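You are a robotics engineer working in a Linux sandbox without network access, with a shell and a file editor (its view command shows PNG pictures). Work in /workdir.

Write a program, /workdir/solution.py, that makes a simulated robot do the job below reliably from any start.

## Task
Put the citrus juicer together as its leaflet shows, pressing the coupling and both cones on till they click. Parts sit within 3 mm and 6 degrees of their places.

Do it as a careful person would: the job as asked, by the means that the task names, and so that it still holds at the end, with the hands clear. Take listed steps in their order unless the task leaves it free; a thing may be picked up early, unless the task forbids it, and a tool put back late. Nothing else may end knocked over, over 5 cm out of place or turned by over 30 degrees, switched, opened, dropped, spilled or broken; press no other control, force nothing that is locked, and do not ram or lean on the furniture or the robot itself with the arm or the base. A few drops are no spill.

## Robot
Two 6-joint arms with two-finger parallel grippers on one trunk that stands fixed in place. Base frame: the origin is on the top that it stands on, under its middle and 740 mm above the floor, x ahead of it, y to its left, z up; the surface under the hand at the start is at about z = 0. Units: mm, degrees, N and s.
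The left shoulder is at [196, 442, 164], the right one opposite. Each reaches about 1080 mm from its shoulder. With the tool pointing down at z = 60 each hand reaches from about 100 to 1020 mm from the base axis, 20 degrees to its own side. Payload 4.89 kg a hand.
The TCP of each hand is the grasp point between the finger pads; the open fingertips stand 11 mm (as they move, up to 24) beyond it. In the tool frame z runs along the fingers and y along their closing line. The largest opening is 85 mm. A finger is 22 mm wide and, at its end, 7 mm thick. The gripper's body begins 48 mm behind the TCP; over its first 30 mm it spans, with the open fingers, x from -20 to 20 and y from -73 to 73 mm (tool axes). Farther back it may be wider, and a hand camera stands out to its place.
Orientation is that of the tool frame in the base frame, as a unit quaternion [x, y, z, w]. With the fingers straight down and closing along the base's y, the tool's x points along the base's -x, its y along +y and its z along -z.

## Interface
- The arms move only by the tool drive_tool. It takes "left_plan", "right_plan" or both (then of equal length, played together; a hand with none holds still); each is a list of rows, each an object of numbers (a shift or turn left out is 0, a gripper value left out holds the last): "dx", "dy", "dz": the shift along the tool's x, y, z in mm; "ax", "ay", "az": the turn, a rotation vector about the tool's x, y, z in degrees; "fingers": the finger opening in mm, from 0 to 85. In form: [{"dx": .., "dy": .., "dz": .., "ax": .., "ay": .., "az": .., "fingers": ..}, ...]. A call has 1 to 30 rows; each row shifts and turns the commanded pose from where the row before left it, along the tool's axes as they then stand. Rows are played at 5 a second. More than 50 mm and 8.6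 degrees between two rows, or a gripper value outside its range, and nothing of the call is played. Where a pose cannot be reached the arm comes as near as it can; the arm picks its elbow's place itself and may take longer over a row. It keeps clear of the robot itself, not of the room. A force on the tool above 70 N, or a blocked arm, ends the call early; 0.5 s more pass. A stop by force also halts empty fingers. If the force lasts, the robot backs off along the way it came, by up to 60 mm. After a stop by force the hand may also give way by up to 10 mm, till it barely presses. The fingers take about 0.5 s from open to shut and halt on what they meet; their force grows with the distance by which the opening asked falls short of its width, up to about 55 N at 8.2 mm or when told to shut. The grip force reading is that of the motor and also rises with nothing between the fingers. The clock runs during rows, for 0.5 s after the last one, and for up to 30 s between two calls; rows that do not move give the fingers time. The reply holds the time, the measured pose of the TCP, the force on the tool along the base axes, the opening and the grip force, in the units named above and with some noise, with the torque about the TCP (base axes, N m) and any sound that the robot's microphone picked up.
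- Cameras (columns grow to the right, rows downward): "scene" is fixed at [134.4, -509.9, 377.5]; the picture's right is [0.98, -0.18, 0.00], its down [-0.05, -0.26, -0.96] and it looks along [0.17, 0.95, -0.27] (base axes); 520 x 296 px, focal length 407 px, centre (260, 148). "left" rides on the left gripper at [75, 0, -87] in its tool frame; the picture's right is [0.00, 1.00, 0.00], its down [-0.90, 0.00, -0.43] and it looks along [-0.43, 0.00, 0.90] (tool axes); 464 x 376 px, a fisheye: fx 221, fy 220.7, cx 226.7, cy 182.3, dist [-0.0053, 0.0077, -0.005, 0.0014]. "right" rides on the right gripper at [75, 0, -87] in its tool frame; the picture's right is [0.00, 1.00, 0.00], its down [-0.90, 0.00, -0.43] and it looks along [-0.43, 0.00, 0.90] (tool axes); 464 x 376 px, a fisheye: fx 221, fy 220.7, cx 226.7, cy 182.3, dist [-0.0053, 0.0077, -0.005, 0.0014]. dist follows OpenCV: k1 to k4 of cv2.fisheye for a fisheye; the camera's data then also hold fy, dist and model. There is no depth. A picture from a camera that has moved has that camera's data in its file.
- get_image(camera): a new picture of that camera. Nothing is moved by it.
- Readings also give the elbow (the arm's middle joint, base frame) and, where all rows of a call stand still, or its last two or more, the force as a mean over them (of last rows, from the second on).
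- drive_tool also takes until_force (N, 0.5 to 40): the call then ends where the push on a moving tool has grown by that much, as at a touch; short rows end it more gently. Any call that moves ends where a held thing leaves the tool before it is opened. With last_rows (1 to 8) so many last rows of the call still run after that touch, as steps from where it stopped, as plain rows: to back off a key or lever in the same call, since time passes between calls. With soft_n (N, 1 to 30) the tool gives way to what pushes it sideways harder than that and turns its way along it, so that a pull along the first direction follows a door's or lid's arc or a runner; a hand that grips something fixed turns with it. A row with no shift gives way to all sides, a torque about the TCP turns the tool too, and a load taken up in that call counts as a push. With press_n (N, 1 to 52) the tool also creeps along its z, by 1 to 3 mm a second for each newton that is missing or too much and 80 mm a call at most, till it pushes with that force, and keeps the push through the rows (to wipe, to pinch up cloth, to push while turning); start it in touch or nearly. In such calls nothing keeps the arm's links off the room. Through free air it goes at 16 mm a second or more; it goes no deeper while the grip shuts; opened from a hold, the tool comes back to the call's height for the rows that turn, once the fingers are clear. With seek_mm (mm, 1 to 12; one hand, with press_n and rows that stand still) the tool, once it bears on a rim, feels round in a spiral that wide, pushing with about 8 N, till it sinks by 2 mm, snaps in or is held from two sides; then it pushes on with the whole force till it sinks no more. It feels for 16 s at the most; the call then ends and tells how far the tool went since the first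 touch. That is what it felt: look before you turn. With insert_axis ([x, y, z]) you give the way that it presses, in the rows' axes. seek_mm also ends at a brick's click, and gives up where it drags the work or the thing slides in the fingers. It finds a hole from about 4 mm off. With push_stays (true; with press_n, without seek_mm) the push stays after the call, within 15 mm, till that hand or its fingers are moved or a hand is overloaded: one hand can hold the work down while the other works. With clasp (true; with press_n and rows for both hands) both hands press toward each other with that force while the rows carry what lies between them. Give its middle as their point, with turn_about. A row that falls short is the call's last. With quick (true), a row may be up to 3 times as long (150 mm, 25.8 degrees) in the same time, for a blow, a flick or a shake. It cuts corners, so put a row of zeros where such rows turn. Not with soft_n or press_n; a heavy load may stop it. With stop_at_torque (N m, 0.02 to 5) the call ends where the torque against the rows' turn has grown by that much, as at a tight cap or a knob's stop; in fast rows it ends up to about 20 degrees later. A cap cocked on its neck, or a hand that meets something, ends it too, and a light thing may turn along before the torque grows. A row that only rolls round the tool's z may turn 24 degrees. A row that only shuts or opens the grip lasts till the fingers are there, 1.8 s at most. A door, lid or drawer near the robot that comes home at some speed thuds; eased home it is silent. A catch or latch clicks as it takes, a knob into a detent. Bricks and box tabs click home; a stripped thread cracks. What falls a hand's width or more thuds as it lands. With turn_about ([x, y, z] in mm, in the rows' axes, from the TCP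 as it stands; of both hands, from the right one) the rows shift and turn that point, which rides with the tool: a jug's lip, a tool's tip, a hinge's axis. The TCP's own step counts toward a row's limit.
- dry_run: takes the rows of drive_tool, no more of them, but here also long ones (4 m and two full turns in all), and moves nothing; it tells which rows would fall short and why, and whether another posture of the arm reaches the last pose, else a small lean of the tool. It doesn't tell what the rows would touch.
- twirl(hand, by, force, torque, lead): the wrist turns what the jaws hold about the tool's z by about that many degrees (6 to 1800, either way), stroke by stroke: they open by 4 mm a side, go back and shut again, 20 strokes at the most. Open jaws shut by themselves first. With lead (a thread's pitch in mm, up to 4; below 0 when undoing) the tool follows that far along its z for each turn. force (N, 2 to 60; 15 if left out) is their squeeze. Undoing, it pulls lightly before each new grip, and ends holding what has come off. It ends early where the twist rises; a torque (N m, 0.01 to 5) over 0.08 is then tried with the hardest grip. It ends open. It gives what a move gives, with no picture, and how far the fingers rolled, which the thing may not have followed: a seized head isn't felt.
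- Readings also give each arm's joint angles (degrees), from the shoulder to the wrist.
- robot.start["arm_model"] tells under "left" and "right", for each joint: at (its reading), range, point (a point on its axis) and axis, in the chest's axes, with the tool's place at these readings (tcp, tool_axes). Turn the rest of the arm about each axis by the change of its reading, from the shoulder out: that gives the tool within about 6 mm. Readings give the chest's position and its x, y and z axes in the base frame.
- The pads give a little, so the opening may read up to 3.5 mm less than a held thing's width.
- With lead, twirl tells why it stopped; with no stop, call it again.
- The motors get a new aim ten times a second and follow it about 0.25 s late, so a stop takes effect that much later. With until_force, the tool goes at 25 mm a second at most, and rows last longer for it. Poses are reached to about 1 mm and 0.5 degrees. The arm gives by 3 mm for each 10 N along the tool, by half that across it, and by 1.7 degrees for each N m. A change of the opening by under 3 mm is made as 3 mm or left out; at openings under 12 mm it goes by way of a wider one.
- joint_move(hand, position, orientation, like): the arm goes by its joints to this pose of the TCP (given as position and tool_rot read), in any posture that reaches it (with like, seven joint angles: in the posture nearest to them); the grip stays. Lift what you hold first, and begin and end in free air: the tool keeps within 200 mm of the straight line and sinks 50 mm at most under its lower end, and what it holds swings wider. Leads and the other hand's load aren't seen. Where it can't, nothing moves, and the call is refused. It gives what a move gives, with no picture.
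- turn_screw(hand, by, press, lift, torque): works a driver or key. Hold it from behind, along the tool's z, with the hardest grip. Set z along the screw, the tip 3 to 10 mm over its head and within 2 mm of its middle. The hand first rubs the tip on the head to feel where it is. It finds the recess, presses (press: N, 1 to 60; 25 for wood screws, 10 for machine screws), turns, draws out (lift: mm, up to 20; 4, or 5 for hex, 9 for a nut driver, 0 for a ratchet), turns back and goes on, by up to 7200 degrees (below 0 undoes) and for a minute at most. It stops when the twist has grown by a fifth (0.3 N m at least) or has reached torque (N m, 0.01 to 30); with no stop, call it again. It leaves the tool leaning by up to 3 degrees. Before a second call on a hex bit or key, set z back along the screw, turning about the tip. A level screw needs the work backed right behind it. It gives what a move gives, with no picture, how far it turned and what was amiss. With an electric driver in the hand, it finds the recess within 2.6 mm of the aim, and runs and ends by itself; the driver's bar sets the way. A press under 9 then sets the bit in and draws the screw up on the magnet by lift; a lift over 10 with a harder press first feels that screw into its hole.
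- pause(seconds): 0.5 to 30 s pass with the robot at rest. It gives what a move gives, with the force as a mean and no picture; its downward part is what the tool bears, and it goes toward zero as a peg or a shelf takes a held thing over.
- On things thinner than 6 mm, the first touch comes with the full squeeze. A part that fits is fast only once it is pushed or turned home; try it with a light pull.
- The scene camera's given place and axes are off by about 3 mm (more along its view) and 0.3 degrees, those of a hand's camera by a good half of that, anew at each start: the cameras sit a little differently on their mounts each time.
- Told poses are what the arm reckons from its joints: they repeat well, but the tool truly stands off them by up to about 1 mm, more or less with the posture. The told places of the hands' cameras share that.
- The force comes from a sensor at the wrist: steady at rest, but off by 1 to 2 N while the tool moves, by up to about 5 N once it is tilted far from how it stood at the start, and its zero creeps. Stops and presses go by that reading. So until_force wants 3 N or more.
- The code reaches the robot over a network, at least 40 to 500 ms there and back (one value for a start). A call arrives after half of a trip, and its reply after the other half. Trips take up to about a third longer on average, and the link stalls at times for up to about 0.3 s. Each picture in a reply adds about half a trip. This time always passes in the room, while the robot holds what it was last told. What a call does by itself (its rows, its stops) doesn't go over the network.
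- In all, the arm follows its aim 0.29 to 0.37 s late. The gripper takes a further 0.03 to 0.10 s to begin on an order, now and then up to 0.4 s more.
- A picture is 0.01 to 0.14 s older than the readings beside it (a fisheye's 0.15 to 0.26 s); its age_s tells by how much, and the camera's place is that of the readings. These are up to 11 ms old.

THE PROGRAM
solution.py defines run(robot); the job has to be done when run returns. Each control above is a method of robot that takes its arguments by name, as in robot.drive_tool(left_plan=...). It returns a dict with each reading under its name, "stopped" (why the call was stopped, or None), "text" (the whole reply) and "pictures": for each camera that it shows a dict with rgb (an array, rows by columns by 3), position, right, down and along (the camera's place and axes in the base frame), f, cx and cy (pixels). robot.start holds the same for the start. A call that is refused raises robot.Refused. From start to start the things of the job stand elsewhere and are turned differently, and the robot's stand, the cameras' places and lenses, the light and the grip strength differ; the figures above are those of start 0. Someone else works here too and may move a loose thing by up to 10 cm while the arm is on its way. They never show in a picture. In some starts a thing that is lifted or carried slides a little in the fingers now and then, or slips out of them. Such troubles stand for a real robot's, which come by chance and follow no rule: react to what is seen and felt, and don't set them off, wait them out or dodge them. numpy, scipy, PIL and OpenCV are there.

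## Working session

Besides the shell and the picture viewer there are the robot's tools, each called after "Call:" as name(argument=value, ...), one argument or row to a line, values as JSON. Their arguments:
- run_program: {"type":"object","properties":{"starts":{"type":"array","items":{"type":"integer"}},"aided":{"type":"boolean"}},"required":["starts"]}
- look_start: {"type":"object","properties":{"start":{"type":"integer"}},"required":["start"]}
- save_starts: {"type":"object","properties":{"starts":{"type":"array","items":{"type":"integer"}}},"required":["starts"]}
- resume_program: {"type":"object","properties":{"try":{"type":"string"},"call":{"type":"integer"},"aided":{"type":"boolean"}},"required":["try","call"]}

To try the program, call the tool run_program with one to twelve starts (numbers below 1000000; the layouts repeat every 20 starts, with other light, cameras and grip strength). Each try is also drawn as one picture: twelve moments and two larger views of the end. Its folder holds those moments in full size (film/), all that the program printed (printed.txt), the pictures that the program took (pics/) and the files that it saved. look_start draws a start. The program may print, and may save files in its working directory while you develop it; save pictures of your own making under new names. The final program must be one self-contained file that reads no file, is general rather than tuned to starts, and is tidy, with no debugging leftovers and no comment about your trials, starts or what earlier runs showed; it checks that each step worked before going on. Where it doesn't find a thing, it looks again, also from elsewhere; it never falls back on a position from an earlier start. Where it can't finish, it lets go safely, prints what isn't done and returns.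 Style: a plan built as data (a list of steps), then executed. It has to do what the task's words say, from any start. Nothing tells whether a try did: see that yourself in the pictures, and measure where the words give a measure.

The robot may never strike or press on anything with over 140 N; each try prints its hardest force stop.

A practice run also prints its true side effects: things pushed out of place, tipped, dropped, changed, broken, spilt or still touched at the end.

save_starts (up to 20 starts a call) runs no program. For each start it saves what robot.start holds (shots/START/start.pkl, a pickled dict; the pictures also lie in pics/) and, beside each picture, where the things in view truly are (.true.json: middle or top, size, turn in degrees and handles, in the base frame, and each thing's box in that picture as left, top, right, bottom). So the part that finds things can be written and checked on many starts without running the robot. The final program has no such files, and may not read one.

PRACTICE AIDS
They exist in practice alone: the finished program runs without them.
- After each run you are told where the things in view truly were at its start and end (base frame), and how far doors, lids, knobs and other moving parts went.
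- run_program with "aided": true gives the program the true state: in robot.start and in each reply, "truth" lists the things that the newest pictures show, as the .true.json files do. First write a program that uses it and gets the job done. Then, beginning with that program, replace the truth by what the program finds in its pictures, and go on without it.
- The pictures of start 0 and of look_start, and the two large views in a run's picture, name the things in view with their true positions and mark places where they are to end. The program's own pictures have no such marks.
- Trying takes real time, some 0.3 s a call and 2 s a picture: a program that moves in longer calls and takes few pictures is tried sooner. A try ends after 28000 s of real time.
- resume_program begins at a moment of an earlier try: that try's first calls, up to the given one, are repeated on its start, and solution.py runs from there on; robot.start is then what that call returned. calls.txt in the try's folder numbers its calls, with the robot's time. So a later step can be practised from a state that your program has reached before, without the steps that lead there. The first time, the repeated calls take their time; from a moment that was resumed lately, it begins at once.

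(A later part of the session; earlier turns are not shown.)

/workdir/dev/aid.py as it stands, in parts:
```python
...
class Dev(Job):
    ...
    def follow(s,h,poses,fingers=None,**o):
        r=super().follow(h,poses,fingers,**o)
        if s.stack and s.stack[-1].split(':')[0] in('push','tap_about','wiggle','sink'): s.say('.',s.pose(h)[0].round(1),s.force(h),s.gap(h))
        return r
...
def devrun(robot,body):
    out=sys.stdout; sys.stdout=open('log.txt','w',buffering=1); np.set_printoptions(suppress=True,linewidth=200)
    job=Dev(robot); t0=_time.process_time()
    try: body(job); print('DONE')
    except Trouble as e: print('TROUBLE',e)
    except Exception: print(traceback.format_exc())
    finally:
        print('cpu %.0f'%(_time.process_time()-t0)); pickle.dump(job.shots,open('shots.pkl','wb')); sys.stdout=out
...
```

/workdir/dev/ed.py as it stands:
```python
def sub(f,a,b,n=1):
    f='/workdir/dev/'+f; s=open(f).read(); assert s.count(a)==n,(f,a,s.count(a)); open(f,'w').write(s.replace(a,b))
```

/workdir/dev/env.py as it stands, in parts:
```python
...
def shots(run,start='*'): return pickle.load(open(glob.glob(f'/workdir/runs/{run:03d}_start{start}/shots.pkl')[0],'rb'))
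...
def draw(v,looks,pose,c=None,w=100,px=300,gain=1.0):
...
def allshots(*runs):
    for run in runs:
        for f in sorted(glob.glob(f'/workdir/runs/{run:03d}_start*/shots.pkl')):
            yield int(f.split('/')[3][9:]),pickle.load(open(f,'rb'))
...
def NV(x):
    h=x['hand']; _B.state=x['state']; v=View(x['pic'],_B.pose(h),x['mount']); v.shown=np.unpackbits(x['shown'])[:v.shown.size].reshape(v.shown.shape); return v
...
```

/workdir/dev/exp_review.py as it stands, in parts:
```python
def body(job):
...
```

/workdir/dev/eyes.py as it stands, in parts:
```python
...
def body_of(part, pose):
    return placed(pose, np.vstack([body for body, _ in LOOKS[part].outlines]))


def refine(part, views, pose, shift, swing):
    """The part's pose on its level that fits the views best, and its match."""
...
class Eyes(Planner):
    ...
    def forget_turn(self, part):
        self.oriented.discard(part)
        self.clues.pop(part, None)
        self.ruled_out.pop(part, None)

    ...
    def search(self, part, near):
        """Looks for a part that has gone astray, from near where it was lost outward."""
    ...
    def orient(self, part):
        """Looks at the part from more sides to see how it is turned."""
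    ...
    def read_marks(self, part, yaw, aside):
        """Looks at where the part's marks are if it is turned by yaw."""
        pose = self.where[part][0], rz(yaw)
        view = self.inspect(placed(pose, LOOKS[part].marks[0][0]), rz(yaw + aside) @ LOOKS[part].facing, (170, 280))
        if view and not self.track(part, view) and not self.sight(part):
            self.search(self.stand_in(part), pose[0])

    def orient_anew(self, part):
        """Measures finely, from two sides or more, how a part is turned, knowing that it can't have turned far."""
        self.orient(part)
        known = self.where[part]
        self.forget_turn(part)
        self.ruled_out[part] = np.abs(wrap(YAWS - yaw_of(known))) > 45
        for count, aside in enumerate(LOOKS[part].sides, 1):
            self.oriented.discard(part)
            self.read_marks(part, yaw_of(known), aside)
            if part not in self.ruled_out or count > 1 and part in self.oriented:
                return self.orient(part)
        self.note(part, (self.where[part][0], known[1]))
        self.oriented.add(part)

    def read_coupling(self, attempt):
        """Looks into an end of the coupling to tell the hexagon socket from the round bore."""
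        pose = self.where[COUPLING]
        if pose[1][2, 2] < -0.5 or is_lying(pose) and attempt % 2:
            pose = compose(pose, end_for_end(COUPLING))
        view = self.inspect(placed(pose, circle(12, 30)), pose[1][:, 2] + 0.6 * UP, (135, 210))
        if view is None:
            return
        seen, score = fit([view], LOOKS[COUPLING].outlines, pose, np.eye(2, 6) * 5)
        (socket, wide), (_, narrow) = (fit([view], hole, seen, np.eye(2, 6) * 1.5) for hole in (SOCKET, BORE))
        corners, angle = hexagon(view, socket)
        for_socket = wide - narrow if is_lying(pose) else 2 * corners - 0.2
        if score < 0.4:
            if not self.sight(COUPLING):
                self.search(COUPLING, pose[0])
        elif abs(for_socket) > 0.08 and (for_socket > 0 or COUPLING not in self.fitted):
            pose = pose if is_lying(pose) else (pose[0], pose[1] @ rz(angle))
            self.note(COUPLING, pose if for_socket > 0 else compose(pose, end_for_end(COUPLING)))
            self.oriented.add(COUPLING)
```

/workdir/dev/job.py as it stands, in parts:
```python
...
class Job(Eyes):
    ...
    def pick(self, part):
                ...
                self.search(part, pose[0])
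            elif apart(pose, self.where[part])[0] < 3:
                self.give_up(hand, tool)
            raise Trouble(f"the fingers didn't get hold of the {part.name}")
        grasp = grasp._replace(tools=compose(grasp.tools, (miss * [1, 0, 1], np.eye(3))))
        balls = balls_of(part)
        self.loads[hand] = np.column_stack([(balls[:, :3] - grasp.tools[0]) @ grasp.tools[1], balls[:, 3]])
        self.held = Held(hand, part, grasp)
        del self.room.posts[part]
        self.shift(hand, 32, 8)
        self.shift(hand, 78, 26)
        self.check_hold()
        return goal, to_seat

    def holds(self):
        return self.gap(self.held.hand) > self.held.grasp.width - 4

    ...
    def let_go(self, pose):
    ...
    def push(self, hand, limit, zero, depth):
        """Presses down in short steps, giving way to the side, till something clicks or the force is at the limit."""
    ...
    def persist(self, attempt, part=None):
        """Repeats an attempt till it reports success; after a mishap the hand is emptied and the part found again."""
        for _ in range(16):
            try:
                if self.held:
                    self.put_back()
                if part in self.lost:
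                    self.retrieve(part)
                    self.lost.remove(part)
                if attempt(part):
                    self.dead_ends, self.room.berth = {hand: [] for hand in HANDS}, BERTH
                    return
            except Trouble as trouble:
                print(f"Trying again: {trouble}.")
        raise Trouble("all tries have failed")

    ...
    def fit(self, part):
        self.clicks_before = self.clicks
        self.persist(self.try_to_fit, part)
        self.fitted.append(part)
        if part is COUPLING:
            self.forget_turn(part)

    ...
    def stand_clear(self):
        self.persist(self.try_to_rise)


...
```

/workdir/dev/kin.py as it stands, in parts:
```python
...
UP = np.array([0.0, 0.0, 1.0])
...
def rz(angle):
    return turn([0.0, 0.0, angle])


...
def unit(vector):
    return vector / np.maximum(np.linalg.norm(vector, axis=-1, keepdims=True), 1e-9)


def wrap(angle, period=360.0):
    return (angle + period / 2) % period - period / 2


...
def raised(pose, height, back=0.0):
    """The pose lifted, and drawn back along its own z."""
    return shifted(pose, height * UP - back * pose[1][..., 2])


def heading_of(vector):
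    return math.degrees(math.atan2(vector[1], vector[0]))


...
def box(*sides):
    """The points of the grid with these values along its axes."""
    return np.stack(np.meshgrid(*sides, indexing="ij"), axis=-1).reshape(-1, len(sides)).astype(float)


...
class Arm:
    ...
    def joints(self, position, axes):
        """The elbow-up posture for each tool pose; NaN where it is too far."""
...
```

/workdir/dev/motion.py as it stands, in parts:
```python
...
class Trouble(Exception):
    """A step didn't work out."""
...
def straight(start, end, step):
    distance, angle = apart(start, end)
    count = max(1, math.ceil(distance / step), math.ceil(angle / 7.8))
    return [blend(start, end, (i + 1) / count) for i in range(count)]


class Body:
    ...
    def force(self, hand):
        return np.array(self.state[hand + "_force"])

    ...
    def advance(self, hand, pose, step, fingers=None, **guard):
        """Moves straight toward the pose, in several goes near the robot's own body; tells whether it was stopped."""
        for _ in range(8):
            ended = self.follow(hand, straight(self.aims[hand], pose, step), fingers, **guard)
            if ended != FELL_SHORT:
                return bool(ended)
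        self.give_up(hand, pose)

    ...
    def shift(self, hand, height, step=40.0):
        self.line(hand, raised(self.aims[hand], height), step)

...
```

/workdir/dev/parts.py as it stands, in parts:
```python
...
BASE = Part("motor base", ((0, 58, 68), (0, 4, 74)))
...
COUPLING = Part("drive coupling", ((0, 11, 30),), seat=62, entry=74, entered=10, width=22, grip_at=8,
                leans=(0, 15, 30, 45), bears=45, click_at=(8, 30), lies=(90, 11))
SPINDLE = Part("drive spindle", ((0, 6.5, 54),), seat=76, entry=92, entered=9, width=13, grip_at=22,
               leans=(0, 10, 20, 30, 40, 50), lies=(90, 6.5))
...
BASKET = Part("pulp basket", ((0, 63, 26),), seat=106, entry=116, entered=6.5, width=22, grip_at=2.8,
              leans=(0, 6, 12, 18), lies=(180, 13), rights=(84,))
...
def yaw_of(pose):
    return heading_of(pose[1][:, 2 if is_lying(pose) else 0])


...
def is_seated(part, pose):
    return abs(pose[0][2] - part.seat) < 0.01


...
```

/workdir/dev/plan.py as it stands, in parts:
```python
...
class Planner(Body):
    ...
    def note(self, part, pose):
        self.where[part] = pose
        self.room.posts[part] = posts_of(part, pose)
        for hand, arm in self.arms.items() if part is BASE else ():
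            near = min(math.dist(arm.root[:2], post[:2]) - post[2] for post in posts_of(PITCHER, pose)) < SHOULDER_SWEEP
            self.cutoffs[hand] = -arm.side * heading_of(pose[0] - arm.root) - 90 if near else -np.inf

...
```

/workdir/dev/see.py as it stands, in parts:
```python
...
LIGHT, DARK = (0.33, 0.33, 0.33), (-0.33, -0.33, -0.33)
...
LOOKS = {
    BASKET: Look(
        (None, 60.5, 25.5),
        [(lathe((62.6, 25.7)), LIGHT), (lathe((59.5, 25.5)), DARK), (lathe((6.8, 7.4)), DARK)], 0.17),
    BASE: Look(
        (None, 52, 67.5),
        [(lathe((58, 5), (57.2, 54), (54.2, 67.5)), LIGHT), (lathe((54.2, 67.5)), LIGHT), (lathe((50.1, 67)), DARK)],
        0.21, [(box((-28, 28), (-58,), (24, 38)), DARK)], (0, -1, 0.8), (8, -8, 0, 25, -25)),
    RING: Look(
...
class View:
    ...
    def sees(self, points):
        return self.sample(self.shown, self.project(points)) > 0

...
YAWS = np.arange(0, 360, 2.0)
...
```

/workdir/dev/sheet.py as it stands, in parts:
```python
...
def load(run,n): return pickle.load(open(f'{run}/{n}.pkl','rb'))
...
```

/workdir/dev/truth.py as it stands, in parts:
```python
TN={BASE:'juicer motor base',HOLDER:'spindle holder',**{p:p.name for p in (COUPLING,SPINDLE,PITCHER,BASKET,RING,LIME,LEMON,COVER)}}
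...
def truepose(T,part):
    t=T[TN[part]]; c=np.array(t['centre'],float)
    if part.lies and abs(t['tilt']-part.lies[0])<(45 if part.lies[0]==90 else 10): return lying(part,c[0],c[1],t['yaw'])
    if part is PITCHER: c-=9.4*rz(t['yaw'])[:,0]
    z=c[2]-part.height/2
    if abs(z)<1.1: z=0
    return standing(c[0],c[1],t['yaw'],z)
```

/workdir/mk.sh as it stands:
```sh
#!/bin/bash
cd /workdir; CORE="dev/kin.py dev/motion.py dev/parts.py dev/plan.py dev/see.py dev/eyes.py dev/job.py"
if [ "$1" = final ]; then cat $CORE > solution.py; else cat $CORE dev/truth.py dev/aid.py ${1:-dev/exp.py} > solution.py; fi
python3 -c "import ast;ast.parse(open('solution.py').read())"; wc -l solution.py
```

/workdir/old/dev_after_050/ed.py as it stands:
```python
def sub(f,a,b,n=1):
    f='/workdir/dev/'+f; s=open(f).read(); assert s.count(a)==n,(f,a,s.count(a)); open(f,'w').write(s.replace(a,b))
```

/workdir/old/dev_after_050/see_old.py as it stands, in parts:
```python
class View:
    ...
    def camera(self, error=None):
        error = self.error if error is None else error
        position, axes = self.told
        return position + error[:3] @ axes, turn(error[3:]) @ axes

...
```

View /workdir/runs/052_start455/film.png

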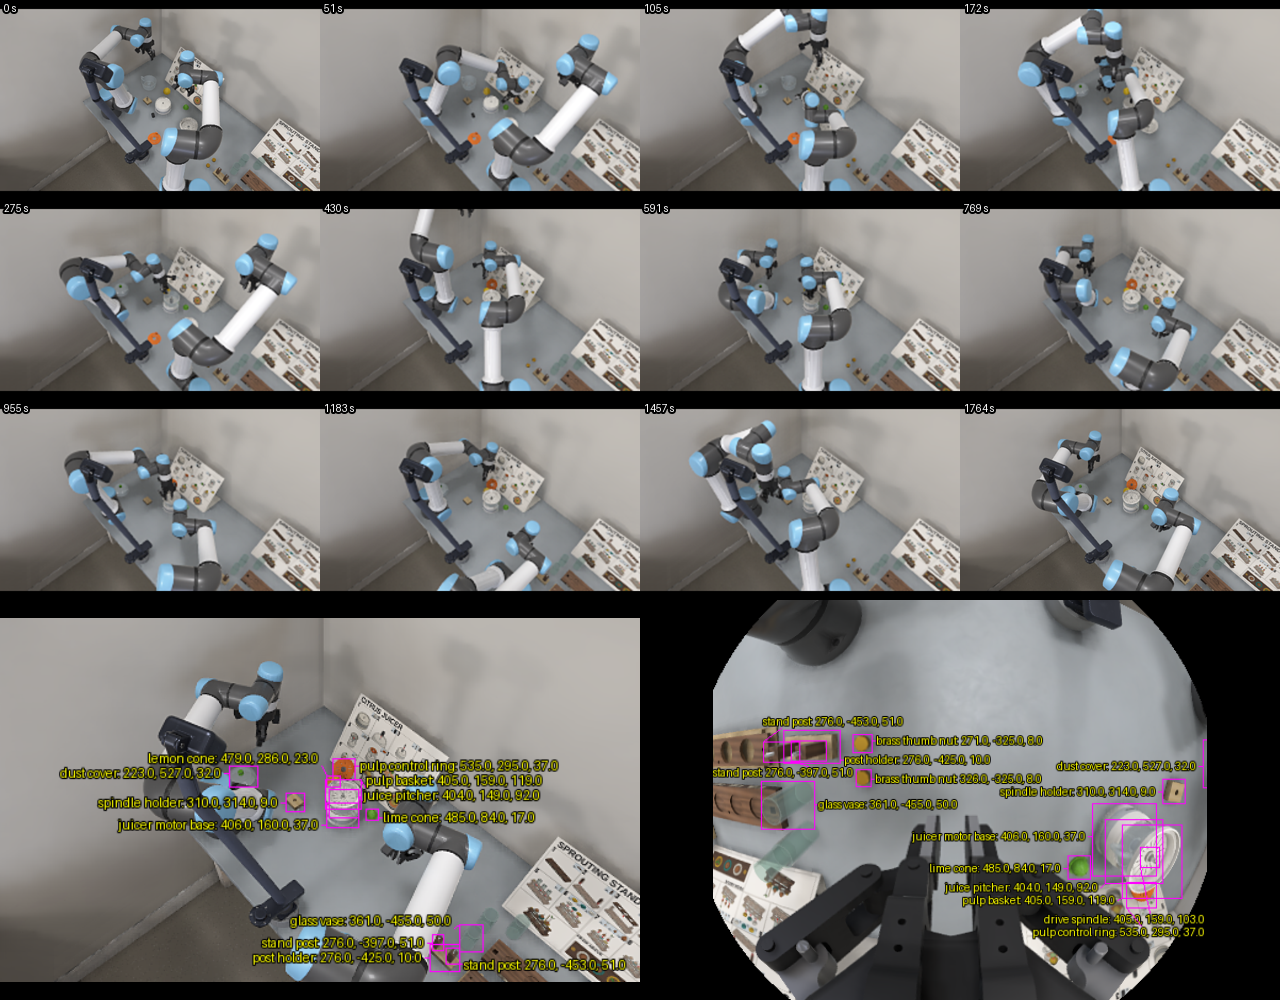

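```bash
cd /workdir && grep -nE "motor base" runs/052_start443/log.txt | cut -c1-130 | head -14; for d in runs/052_start*; do grep "orient_anew motor" $d/log.txt | grep -oE "yaw -?[0-9]+ tilt" | tr '\n' ' '; done; cat > /tmp/let3.py <<'E'
exec(open('/workdir/dev/env.py').read())
S=shots(52,443); big=[]
for i,x in enumerate(S):
    if ('orient' in x['tag'] and ':base' in x['tag']) or i in (35,37):
        v=NV(x); t=truepose(x['truth'],BASE)
        p,sc=refine(BASE,[v],x['where'][BASE.name],8,12); d=(v.camera[0]-t[0])@t[1]
        print(i,x['tag'],'az %.0f'%wrap(heading_of(d)+90),round(sc,2),(p[0]-t[0]).round(1),v.sees(body_of(BASE,p)).mean().round(2))
        big.append(draw(v,LOOKS[BASE].outlines,p,p[0]+40*UP,170,300))
big+=[big[0]*0]*(-len(big)%4)
cv2.imwrite('/workdir/v/a.png',np.vstack([np.hstack(big[k:k+4]) for k in range(0,len(big),4)]))
E
python3 /tmp/let3.py
```

```text
11:  38   find motor base True at [214.4 354.8  37. ] yaw 0 ERR [-0.6 -0.2 -0. ] yaw -177 tilt 0
22:  55     track motor base True 0.3 at [214.4 354.8  37. ] yaw 83 ERR [-0.6 -0.2 -0. ] yaw -94 tilt 0
24:  61     track motor base True 0.31 at [214.4 354.8  37. ] yaw -175 ERR [-0.6 -0.2 -0. ] yaw 8 tilt 0
26:  68     track motor base True 0.62 at [214.8 354.3  37. ] yaw -175 ERR [-0.2 -0.7 -0. ] yaw 8 tilt 0
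32:  77     track motor base True 0.42 at [214.8 354.3  37. ] yaw -175 ERR [-0.2 -0.7 -0. ] yaw 8 tilt 0
34:  82     track motor base True 0.46 at [214.8 354.3  37. ] yaw 177 ERR [-0.2 -0.7 -0. ] yaw 0 tilt 0
36:  87     track motor base True 0.42 at [214.8 354.3  37. ] yaw 178 ERR [-0.2 -0.7  0. ] yaw 1 tilt 0
37:  87    orient motor base None at [214.8 354.3  37. ] yaw 178 ERR [-0.2 -0.7  0. ] yaw 1 tilt 0
39:  91    track motor base True 0.27 at [214.8 354.3  37. ] yaw 178 ERR [-0.2 -0.7  0. ] yaw 1 tilt 0
41:  95    track motor base True 0.43 at [214.8 354.3  37. ] yaw -176 ERR [-0.2 -0.7 -0. ] yaw 7 tilt 0
42:  95    orient motor base None at [214.8 354.3  37. ] yaw -176 ERR [-0.2 -0.7 -0. ] yaw 7 tilt 0
43:  95   orient_anew motor base at [214.8 354.3  37. ] yaw -176 ERR [-0.2 -0.7 -0. ] yaw 7 tilt 0
69: 189    track motor base True 0.44 at [214.8 354.3  37. ] yaw -176 ERR [-0.2 -0.7 -0. ] yaw 7 tilt 0
110: 268    track motor base True 0.65 at [215.2 355.   37. ] yaw -176 ERR [ 0.2  0.  -0. ] yaw 7 tilt 0
yaw 7 tilt yaw -2 tilt yaw 1 tilt yaw -0 tilt yaw 1 tilt yaw 1 tilt yaw -1 tilt yaw 0 tilt 7 gather orient_anew:base orient:base inspect az 178 0.3 [0. 0. 0.] 0.34
8 gather orient_anew:base orient:base inspect az -80 0.31 [-3.2 -2.3  0. ] 0.64
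9 gather orient_anew:base orient:base inspect az 76 0.62 [-0.2 -0.7  0. ] 1.0
10 gather orient_anew:base orient:base inspect az 106 0.42 [2.5 0.1 0. ] 1.0
11 gather orient_anew:base orient:base inspect az 12 0.46 [-0.2 -0.7  0. ] 0.32
12 gather orient_anew:base orient:base inspect az -15 0.42 [-0.2 -0.4  0. ] 0.41
13 gather orient_anew:base inspect az -6 0.27 [ 2.3 -1.8  0. ] 0.15
14 gather orient_anew:base inspect az -12 0.43 [-0.  -0.3  0. ] 0.31
35 fit:basket insert:basket inspect az 144 0.18 [ 0.1 -2.2  0. ] 0.98
37 fit:basket insert:basket inspect az 144 0.2 [-0.  -1.6  0. ] 0.98
```

View /workdir/v/a.png

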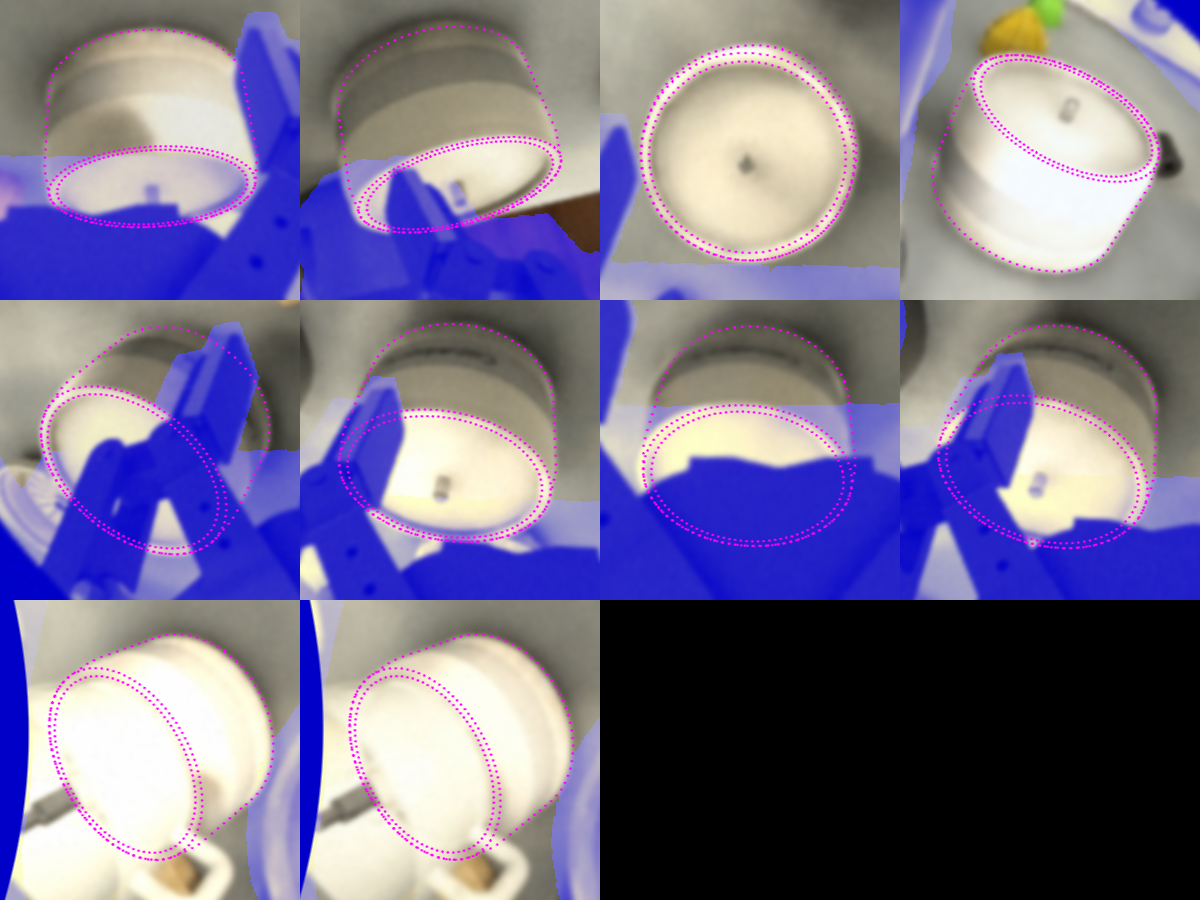

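```bash
cd /workdir && cat > /tmp/el.py <<'E'
exec(open('/workdir/dev/env.py').read())
R=[]
for s,S in allshots(42,43,44,46,48,50,51,52):
    for i,x in enumerate(S):
        if 'insert:' in x['tag'] and 'mount' in x and 'search' not in x['tag'] and x['held']:
            shown=BASKET if BASKET.name in x['fitted'] else BASE
            v=NV(x); t=truepose(x['truth'],shown); p0=x['where'][shown.name]
            if math.dist(p0[0],t[0])>8: continue
            p,sc=refine(shown,[v],p0,8,12)
            R.append((s,len(x['fitted']),unit(v.camera[0]-raised(t,shown.height)[0])[2],sc>LOOKS[shown].enough,math.dist(p[0][:2],t[0][:2]),math.dist(p0[0][:2],t[0][:2]),math.dist((p[0]+p0[0])[:2]/2,t[0][:2])))
R=np.array(R)
for ks in ((1,),(2,3,4),(5,6,7,8)):
  for lo,hi in((0,.6),(.6,.7),(.7,.8),(.8,.9),(.9,1.1)):
    F=R[np.isin(R[:,1],ks)&(R[:,2]>=lo)&(R[:,2]<hi)]
    if len(F): print(ks,lo,len(F),'seen',F[:,3].mean().round(2),'fit/noted/avg mean',F[:,4:].mean(0).round(1),'max',F[:,4:].max(0).round(1),sorted(set((F[:,0]%20).astype(int).tolist())) if hi<.85 else '')
E
python3 /tmp/el.py; grep -n "" runs/052_start447/calls.txt | sed -n '60,135p' | cut -c1-110 | awk 'NR%6==0'; python3 - <<'E'
exec(open('/workdir/dev/env.py').read())
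S=shots(52,447)
for i in (14,15,16,17,18,19,20): print(i,[(S[i]['truth'][TN[p]]['centre'],S[i]['truth'][TN[p]]['tilt']) for p in (COUPLING,BASE)])
E
```

```text
(1,) 0 17 seen 0.94 fit/noted/avg mean [0.9 1.2 0.9] max [4.3 2.5 2.5] [0, 1, 3, 7, 8, 10, 12, 13, 17]
(1,) 0.6 21 seen 1.0 fit/noted/avg mean [0.9 1.4 0.9] max [2.3 2.5 1.8] [1, 2, 5, 6, 7, 10, 11, 12, 14, 15, 16, 18, 19]
(1,) 0.7 11 seen 1.0 fit/noted/avg mean [0.9 1.7 1. ] max [1.5 4.5 2.9] [4, 6, 8, 10, 11, 16]
(1,) 0.8 8 seen 1.0 fit/noted/avg mean [0.6 1.5 0.9] max [1.5 2.6 1.7] 
(1,) 0.9 15 seen 1.0 fit/noted/avg mean [0.8 0.9 0.7] max [1.3 1.3 1.1] 
(2, 3, 4) 0 3 seen 0.33 fit/noted/avg mean [1.5 0.8 0.7] max [2.2 0.9 1.1] [3, 12]
(2, 3, 4) 0.6 3 seen 0.67 fit/noted/avg mean [1.9 0.8 1.1] max [2.4 0.9 1.4] [3]
(2, 3, 4) 0.8 14 seen 1.0 fit/noted/avg mean [0.7 0.7 0.6] max [1.6 1.4 1.5] 
(2, 3, 4) 0.9 146 seen 1.0 fit/noted/avg mean [0.8 0.8 0.6] max [2.2 2.6 1.6] 
(5, 6, 7, 8) 0.7 2 seen 1.0 fit/noted/avg mean [0.5 1.2 0.8] max [1.  1.5 1.2] [3, 16]
(5, 6, 7, 8) 0.8 9 seen 1.0 fit/noted/avg mean [1.  1.  0.9] max [1.7 1.3 1.4] 
(5, 6, 7, 8) 0.9 168 seen 1.0 fit/noted/avg mean [0.9 1.  0.8] max [4.1 3.1 2.3] 
65:65 107.2 s pause
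71:71 116.8 s drive_tool
77:77 125.5 s get_image
83:83 135.3 s drive_tool
89:89 142.8 s drive_tool
95:95 149.8 s drive_tool
101:101 156.7 s drive_tool
107:107 166.5 s drive_tool
113:113 175.9 s drive_tool
119:119 182.8 s drive_tool
125:125 191.2 s drive_tool
131:131 204.5 s drive_tool
14 [([193.0, 64.0, 248.0], 4), ([141.0, 146.0, 37.0], 0)]
15 [([141.0, 145.0, 80.0], 4), ([141.0, 146.0, 37.0], 0)]
16 [([141.0, 145.0, 80.0], 4), ([141.0, 146.0, 37.0], 0)]
17 [([141.0, 145.0, 80.0], 4), ([141.0, 146.0, 37.0], 0)]
18 [([218.0, 156.0, 120.0], 2), ([218.0, 156.0, 77.0], 0)]
19 [([217.0, 155.0, 129.0], 1), ([217.0, 155.0, 86.0], 0)]
20 [([216.0, 150.0, 120.0], 1), ([215.0, 150.0, 77.0], 0)]
```

```bash
cd /workdir && cat > /tmp/e.py <<'E'
exec(open('/workdir/dev/ed.py').read())
sub('eyes.py','''        if self.held:
            below =''','''        if self.held and self.held.hand == hand:
            below =''')
sub('see.py','[(box((-28, 28), (-58,), (24, 38)), DARK)]','[(box(range(-36, 37, 12), (-54,), (22, 40)), DARK)]')
s=open('/workdir/dev/eyes.py').read(); i=s.index('    def orient_anew'); j=s.index('    def read_coupling')
s=s[:i]+'''    def orient_anew(self, part):
        """Measures finely how a part is turned, till two views agree; it can't have turned far."""
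        self.orient(part)
        known, turns = self.where[part], []
        for aside in LOOKS[part].sides:
            self.forget_turn(part)
            self.ruled_out[part] = np.abs(wrap(YAWS - yaw_of(known))) > 45
            self.read_marks(part, yaw_of(known), aside)
            if part not in self.ruled_out:
                return self.orient(part)
            if part in self.oriented:
                turns.append(wrap(yaw_of(self.where[part]) - yaw_of(known)))
            if np.diff(sorted(turns)).min(initial=360) < 2:
                break
        self.note(part, (self.where[part][0], known[1] @ rz(np.median(turns or 0))))
        self.oriented.add(part)

'''+s[j:]
open('/workdir/dev/eyes.py','w').write(s)
sub('job.py','''        del self.room.posts[part]
        self.shift(hand, 32, 8)''','''        del self.room.posts[part]
        if part.click_at and is_seated(part, pose):
            self.unjam(to_seat)
        self.shift(hand, 32, 8)''')
sub('job.py','''    def holds(self):''','''    def unjam(self, right_way_up):
        """Tries a part that sits without a click and that the new grip has set straight: a push, then a light pull."""
        hand, part, _ = self.held
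        tool = self.aims[hand]
        if right_way_up:
            self.push(hand, part.bears, self.force(hand), 6)
        if self.clicks == self.clicks_before:
            if not self.advance(hand, raised(tool, 8), 1, until_force=5):
                return
            self.follow(hand, straight(self.aims[hand], tool, 2))
            self.dead_ends[hand].append(self.joints(hand))
        self.let_go(self.where[part])
        raise Trouble(f"the {part.name} was jammed")

    def holds(self):''')
E
python3 /tmp/e.py; grep -h "survey" runs/052_start4{47,55}/log.txt | cut -c1-140; sed -n '1,3p' runs/052_start455/calls.txt; awk '$2>380 && $2<400' runs/052_start455/calls.txt; grep -v "^ *[0-9]* *\. " runs/052_start455/log.txt | awk '$1>=365 && $1<=470' | cut -c1-170
cat > dev/res.py <<'E'

def resumed(robot,run,start,index,body):
    """dev: rebuilds the job's notes as they were at look number index of an earlier try"""
    import re,glob
    d='/workdir/runs/%03d_start%d/'%(run,start); S=pickle.load(open(d+'shots.pkl','rb')); x=S[index]
    first=pickle.load(open('/workdir/shots/%d/start.pkl'%start,'rb'))
    for k in ('arm_model','chest position'): robot.start.setdefault(k,first[k])
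    m=re.search(r'wall ([\d.]+) leaflet \((?:np.float64\()?([\d.]+)\)?, (?:np.float64\()?([\d.]+)',open(d+'log.txt').read())
    def go(job):
        N={p.name:p for p in TN}; job.T=dict(x['truth'])
        job.room.wall=float(m[1]); job.room.leaflet=(float(m[2]),float(m[3])); job.room.right_end=job.room.wall-960
        job.fitted=[N[n] for n in x['fitted']]
        for n,q in x['where'].items(): job.note(N[n],q)
        for y in S[:index+1]:
            h=y['hand']; job.mounts[h]=y['mount']
            job.latest[h]=y['pic'],(np.array(y['state'][h+'_position']),Rotation.from_quat(y['state'][h+'_tool_rot']).as_matrix())
        job.oriented|={BASE,*job.fitted}
        try: body(job)
        finally: job.stand_clear()
    devrun(robot,go)
E
cat > dev/exp_tmp.py <<'E'
exec(open('/workdir/dev/res.py').read())
def run(robot): resumed(robot,52,447,15,lambda job:(job.fit(COUPLING),job.fit(SPINDLE)))
E
./mk.sh dev/exp_tmp.py
```

```text
  31  survey  wall 551.0 leaflet (np.float64(537.0), np.float64(74.0))
  27  survey  wall 650.0 leaflet (np.float64(543.0), np.float64(173.0))
1 1.2 s drive_tool
2 2.2 s drive_tool
3 2.4 s dry_run
257 383.6 s drive_tool
258 384.8 s pause
259 385.1 s get_image
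260 385.4 s dry_run
261 387.2 s drive_tool
262 388.5 s pause
263 389.9 s drive_tool
264 391.6 s drive_tool
265 393.4 s drive_tool
266 393.8 s dry_run
267 398.8 s drive_tool
 365    look 33 r [209. -11. 218.]
 365    track pulp control ring True 0.9 at [145.1  43.7  11.5] yaw 25 ERR [ 0.1 -0.3  0. ] yaw 0 tilt 0
 370    look 34 r [210. -10. 173.]
 370    track pulp control ring True 0.88 at [144.8  44.   11.5] yaw 26 ERR [-0.2 -0.   0. ] yaw 1 tilt 0
 375    grip r 0 -> 6.0 [178.9  60.8  39.2] [ 0.1 -0.2  0.6]
 378   insert pulp control ring
 385     look 35 r [437. 161. 389.]
 385    track pulp basket True 0.46 at [404.3 158.6 119. ] yaw 0 ERR [-0.7 -0.4  0. ] yaw -175 tilt 0
 385    heard thud
 385    STOPPED stopped in row 6 (right hand): the held thing left the tool; the commanded pose is now the measured one
 388   put_back pulp control ring
 390    grip r 0 -> 0.0 [407.3 123.2 223.4] [ 0.1 -0.2  0.2]
 392    grip r 14 -> 14.0 [407.2 123.2 223.3] [0.  0.1 0. ]
 393   retrieve pulp control ring
 393    search pulp control ring
 400       look 36 r [478. 142. 278.]
 408       look 37 r [371. 228. 293.]
 414       look 38 r [362.  93. 283.]
 414     find_perched pulp control ring False [0.03] 0.25 at [412.  160.9 195.8] yaw -98 ERR [-123.  -134.1  158.8] yaw 30 tilt 40 z-axis [-0.  0.  1.] TRUE [535.0, 295.0
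 421      look 39 r [409. 155. 284.]
 421     find pulp control ring False at [412.  160.9 195.8] yaw -98 ERR [-123.  -134.1  158.8] yaw 30 tilt 40
 427      look 40 r [430. 162. 317.]
 427     find pulp control ring False at [412.  160.9 195.8] yaw -98 ERR [-123.  -134.1  158.8] yaw 30 tilt 40
 431      look 41 r [423. 350. 271.]
 431     find pulp control ring False at [412.  160.9 195.8] yaw -98 ERR [-123.  -134.1  158.8] yaw 30 tilt 40
 445      look 42 l [426.  -9. 260.]
 445     find pulp control ring False at [412.  160.9 195.8] yaw -98 ERR [-123.  -134.1  158.8] yaw 30 tilt 40
 449      look 43 l [226. 145. 264.]
 449     find pulp control ring False at [412.  160.9 195.8] yaw -98 ERR [-123.  -134.1  158.8] yaw 30 tilt 40
 453      look 44 l [235. 329. 283.]
 453     find pulp control ring False at [412.  160.9 195.8] yaw -98 ERR [-123.  -134.1  158.8] yaw 30 tilt 40
 458      look 45 l [217. -17. 251.]
 458     find pulp control ring False at [412.  160.9 195.8] yaw -98 ERR [-123.  -134.1  158.8] yaw 30 tilt 40
 466      look 46 l [425. 509. 259.]
 466     find pulp control ring False at [412.  160.9 195.8] yaw -98 ERR [-123.  -134.1  158.8] yaw 30 tilt 40
2283 solution.py
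```

Call:
save_starts(
  starts=[447,455,443],
)

```text
shots/447: start.pkl, pics/000_scene.true.json, pics/000_right.true.json, pics/000_left.true.json
shots/455: start.pkl, pics/000_scene.true.json, pics/000_right.true.json, pics/000_left.true.json
shots/443: start.pkl, pics/000_scene.true.json, pics/000_right.true.json, pics/000_left.true.json
```

Call:
resume_program(
  try="052_start447",
  call=125,
  aided=true,
)

```text
start 447: the program ran to its end; ended at 322 s after 89 calls; force stops 0; side effects: none; picture: runs/054_start447/film.png
truly, at the start (base frame, mm): juicer motor base middle [141.0, 146.0, 37.0], turned -168.0 degrees; drive spindle middle [347.0, 231.0, 31.0], turned -84.0 degrees; juice pitcher middle [364.0, 86.0, 30.0], turned -169.0 degrees; pulp basket middle [531.0, -238.0, 13.0], turned -76.0 degrees; pulp control ring middle [146.0, -30.0, 12.0], turned -35.0 degrees; dust cover middle [485.0, 412.0, 32.0], turned 14.0 degrees; drive coupling middle [428.0, -42.0, 11.0], turned 83.0 degrees; lime cone middle [342.0, -93.0, 17.0], turned -154.0 degrees; lemon cone middle [319.0, 357.0, 23.0], turned -117.0 degrees; citrus juicer leaflet middle [633.0, 74.0, 133.0], turned -89.0 degrees; spindle holder middle [347.0, 231.0, 9.0], turned -84.0 degrees
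truly, at the end (base frame, mm): juicer motor base middle [141.0, 145.0, 37.0], turned -168.0 degrees; drive spindle middle [142.0, 146.0, 103.0], turned -83.0 degrees; juice pitcher middle [364.0, 86.0, 30.0], turned -169.0 degrees; pulp basket middle [531.0, -238.0, 13.0], turned -76.0 degrees; pulp control ring middle [146.0, -30.0, 12.0], turned -35.0 degrees; dust cover middle [485.0, 412.0, 32.0], turned 14.0 degrees; drive coupling middle [141.0, 146.0, 77.0], turned -82.0 degrees; lime cone middle [342.0, -93.0, 17.0], turned -154.0 degrees; lemon cone middle [319.0, 357.0, 23.0], turned -117.0 degrees; spindle holder middle [347.0, 231.0, 9.0], turned -84.0 degrees
```

```bash
cd /workdir && cut -c1-120 runs/054_start447/log.txt | head -48; cat dev/exp_lean.py; cat dev/exp_nudge.py
```

```text
 191  fit drive coupling
 191   pick drive coupling
 205       look 0 r [146. 145. 231.]
 205     read_coupling  [0.69, 0.44, 0.28] True at [140.5 143.8  77. ] yaw -81 ERR [-0.5 -1.2 -3. ] yaw 1 tilt 4
 205    orient drive coupling None at [140.5 143.8  77. ] yaw -81 ERR [-0.5 -1.2 -3. ] yaw 1 tilt 4
 205    choose right seat lean 0 w 22
 208    grip r 36.0 -> 35.7 [164.6 177.7 119.3] [0.5 0.2 0.3]
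 214    look 1 r [ 96.  82. 274.]
 214    track drive coupling True 0.71 at [142.3 145.3  77. ] yaw -81 ERR [ 1.3  0.3 -3. ] yaw 1 tilt 4
 219    look 2 r [ 98.  84. 230.]
 219    track drive coupling True 0.71 at [142.3 145.6  77. ] yaw -81 ERR [ 1.3  0.6 -3. ] yaw 1 tilt 4
 226    grip r 0 -> 22.0 [142.  145.9  93.3] [-2.2  1.2  0.7]
 226    push 
 227     . [142.1 145.9  93.3] [-4.3  1.2  3.2] 22.0
 228     . [142.1 145.9  93.3] [-2.  -1.4  8.3] 22.0
 229     . [142.  145.9  93.3] [-2.5 -1.8 10.9] 22.0
 230     . [142.1 145.8  93.3] [-4.9  1.  14.6] 22.0
 231     . [142.  145.8  93.3] [-2.5 -0.7 17.1] 22.0
 232     . [142.  145.8  93.3] [-2.8 -2.  22.4] 22.0
 234     . [142.  145.8  93.2] [-3.  -2.2 24.9] 22.0
 234     heard snap
 235     . [142.1 145.9  91.5] [-2.6  0.9 23.7] 22.0
 236     . [142.1 145.6  90.7] [-1.   1.1  1.4] 22.0
 238    grip r 30 -> 30.1 [142.1 145.6  90.6] [-0.9  0.9  0.9]
Trying again: the drive coupling was jammed.
 240   check_seat drive coupling
 246     look 3 r [140. 141. 255.]
 246    track drive coupling True 0.77 at [141.  144.2  77. ] yaw -81 ERR [ 0.  -0.8  0. ] yaw 1 tilt 2
 246  fit drive spindle
 246   pick drive spindle
 254       look 4 r [137. 141. 239.]
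 254     read_coupling  [0.75, 0.45, 0.23] True at [141.  144.2  77. ] yaw -82 ERR [ 0.  -0.8  0. ] yaw -0 tilt 2
 254    orient drive coupling None at [141.  144.2  77. ] yaw -82 ERR [ 0.  -0.8  0. ] yaw -0 tilt 2
 254    orient drive spindle None at [346.2 230.9  31. ] yaw 95 ERR [-0.8 -0.1  0. ] yaw 179 tilt 0
 254    choose right seat lean 0 w 13
 257    grip r 27.0 -> 26.9 [154.2 167.  125.2] [ 0.  -0.4  0. ]
 261    look 5 r [298. 172. 230.]
 261    track spindle holder True 0.73 at [346.7 230.5   9. ] yaw 96 ERR [-0.3 -0.5  0. ] yaw 180 tilt 0
 265    look 6 r [299. 171. 186.]
 265    track drive spindle True 0.73 at [346.9 230.3  31. ] yaw 96 ERR [-0.1 -0.7  0. ] yaw 180 tilt 0
 272    grip r 0 -> 12.9 [347.4 230.9  49.7] [-1.3  0.7  0.7]
 276   insert drive spindle
 280     look 7 r [140. 147. 222.]
 280    track motor base True 0.77 at [141.6 144.9  37. ] yaw -170 ERR [ 0.6 -0.1 -0. ] yaw -2 tilt 0
 292     . [142.1 146.  135.3] [-0.5  1.3 -0.4] 12.9
 292     push 
 294      . [142.2 145.5 134.2] [0.1 0.8 0.6] 12.9
 295      . [142.2 145.8 131.8] [-0.7  0.5  0.4] 12.9
def body(job):
    seed=int(job.robot.start['pictures']['scene']['rgb'].astype(int).sum()); rng=np.random.default_rng(seed)
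    for _,step,*a in PLAN[:5]: getattr(job,step.__name__)(*a)
    part=BASKET
    def drop(_):
        job.make_way(part); goal,to_seat=job.pick(part)
        if not to_seat: job.set_down(goal); return False
        hand,_,grasp=job.held
        for _ in range(60):
            other=[PITCHER,PITCHER,PITCHER,LEMON,LIME,RING,HOLDER,COVER][rng.integers(8)]
            r=rng.uniform(60,100) if other is PITCHER else rng.uniform(25,75)
            t=compose((job.where[other][0]*[1,1,0]+r*rz(rng.uniform(0,360))[:,0]+UP*rng.uniform(140,200),goal[1]),grasp.tools)
            if job.slack(hand,job.arms[hand].joints(*t),job.gap(hand),job.loads[hand])[0]>0: break
        job.reach(hand,t); job.grip(hand,grasp.width+8); job.say('DROPPED',other.name,round(r)); job.put_back(); return True
    for k in range(4): job.persist(drop,part)
    job.fit(part)
def run(robot): devrun(robot,body)

def topple(job,part,tilt):
    job.orient(part); pose=job.where[part]; G=grasps_of(part,pose)[0]
    body=np.vstack([body_of(part,standing(0,0)),circle(6.5,20)])
    lean=np.degrees(np.arccos(np.minimum(1,-G.tools[1][:,2,2])))
    for hand in HANDS[::1 if pose[0][1]>100 else -1]:
        w=job.worth(hand,part,pose,G)
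        for i in [i for i in np.argsort(-w) if w[i]>-np.inf and lean[i]>lean.max()-1][:6]:
            g=G.only(i); y=g.tools[1][:,1]
            for spot in job.spots(part,np.array([330,job.room.wall-450,0]))[:24:3]:
                for yaw in job.random.permutation(12)*30:
                    for sign in (1,-1):
                        R=rz(yaw)@turn(sign*tilt*y); m=R@(part.height/2*UP)
                        rest=(np.array([spot[0]-m[0],spot[1]-m[1],-(body@R.T)[:,2].min()]),R)
                        if job.worth(hand,part,rest,g.only(None))[0]>-np.inf:
                            job.choose=lambda p:Carry(hand,g,rest,False)
                            try: job.pick(part)
                            finally: del job.choose
                            tool=compose(rest,g.tools); job.reach(hand,raised(tool,110),[tool]); job.line(hand,raised(tool,25),25); job.feel(hand,raised(tool,-4),2)
                            job.grip(hand,g.width+14); job.loads[hand],job.held=(),None
                            job.line(hand,raised(job.aims[hand],25,60),12); job.shift(hand,60,25)
                            job.note(part,standing(*spot)); job.say('TOPPLED',part.name,spot,'top toward %.0f'%heading_of(R[:,2])); return spot
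    job.say('CANNOT TOPPLE',part.name)
def body(job):
    job.survey(); job.gather(); job.orient(COUPLING)
    job.note(COUPLING,compose(job.where[COUPLING],end_for_end(COUPLING))); job.say('DROP flipped belief')
    for part in ORDER[1:8]:
        if part in (LIME,LEMON):
            try:
                spot=topple(job,part,100)
                if spot is not None:
                    job.room.posts.pop(part); job.where[part]=standing(spot[0]+15,spot[1]-10,0,120); job.retrieve(part)
                    for k in range(2):
                        a=job.T[TN[part]]['centre']; h,s,e=job.best_nudge(part); job.nudge(part); b=job.T[TN[part]]
                        job.say('DROP nudged',part.name,'wanted',(e[0]-s[0]-20*unit(e[0]-s[0])).round()[:2],'got',np.subtract(b['centre'],a)[:2],'tilt',b['tilt'])
            except Trouble as e: job.say('Trying (topple)',e); job.lost.add(part)
        job.fit(part)
    job.stand_clear()
def run(robot): devrun(robot,body)
```

```bash
cd /workdir && ls && cat mk.sh && wc -l dev/{kin,motion,parts,plan,see,eyes,job}.py
```

```text
dev
mk.sh
old
pics
runs
shots
solution.py
start0
tab.py
v
#!/bin/bash
cd /workdir; CORE="dev/kin.py dev/motion.py dev/parts.py dev/plan.py dev/see.py dev/eyes.py dev/job.py"
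if [ "$1" = final ]; then cat $CORE > solution.py; else cat $CORE dev/truth.py dev/aid.py ${1:-dev/exp.py} > solution.py; fi
python3 -c "import ast;ast.parse(open('solution.py').read())"; wc -l solution.py
   215 dev/kin.py
   317 dev/motion.py
   219 dev/parts.py
   210 dev/plan.py
   325 dev/see.py
   399 dev/eyes.py
   488 dev/job.py
  2173 total
```

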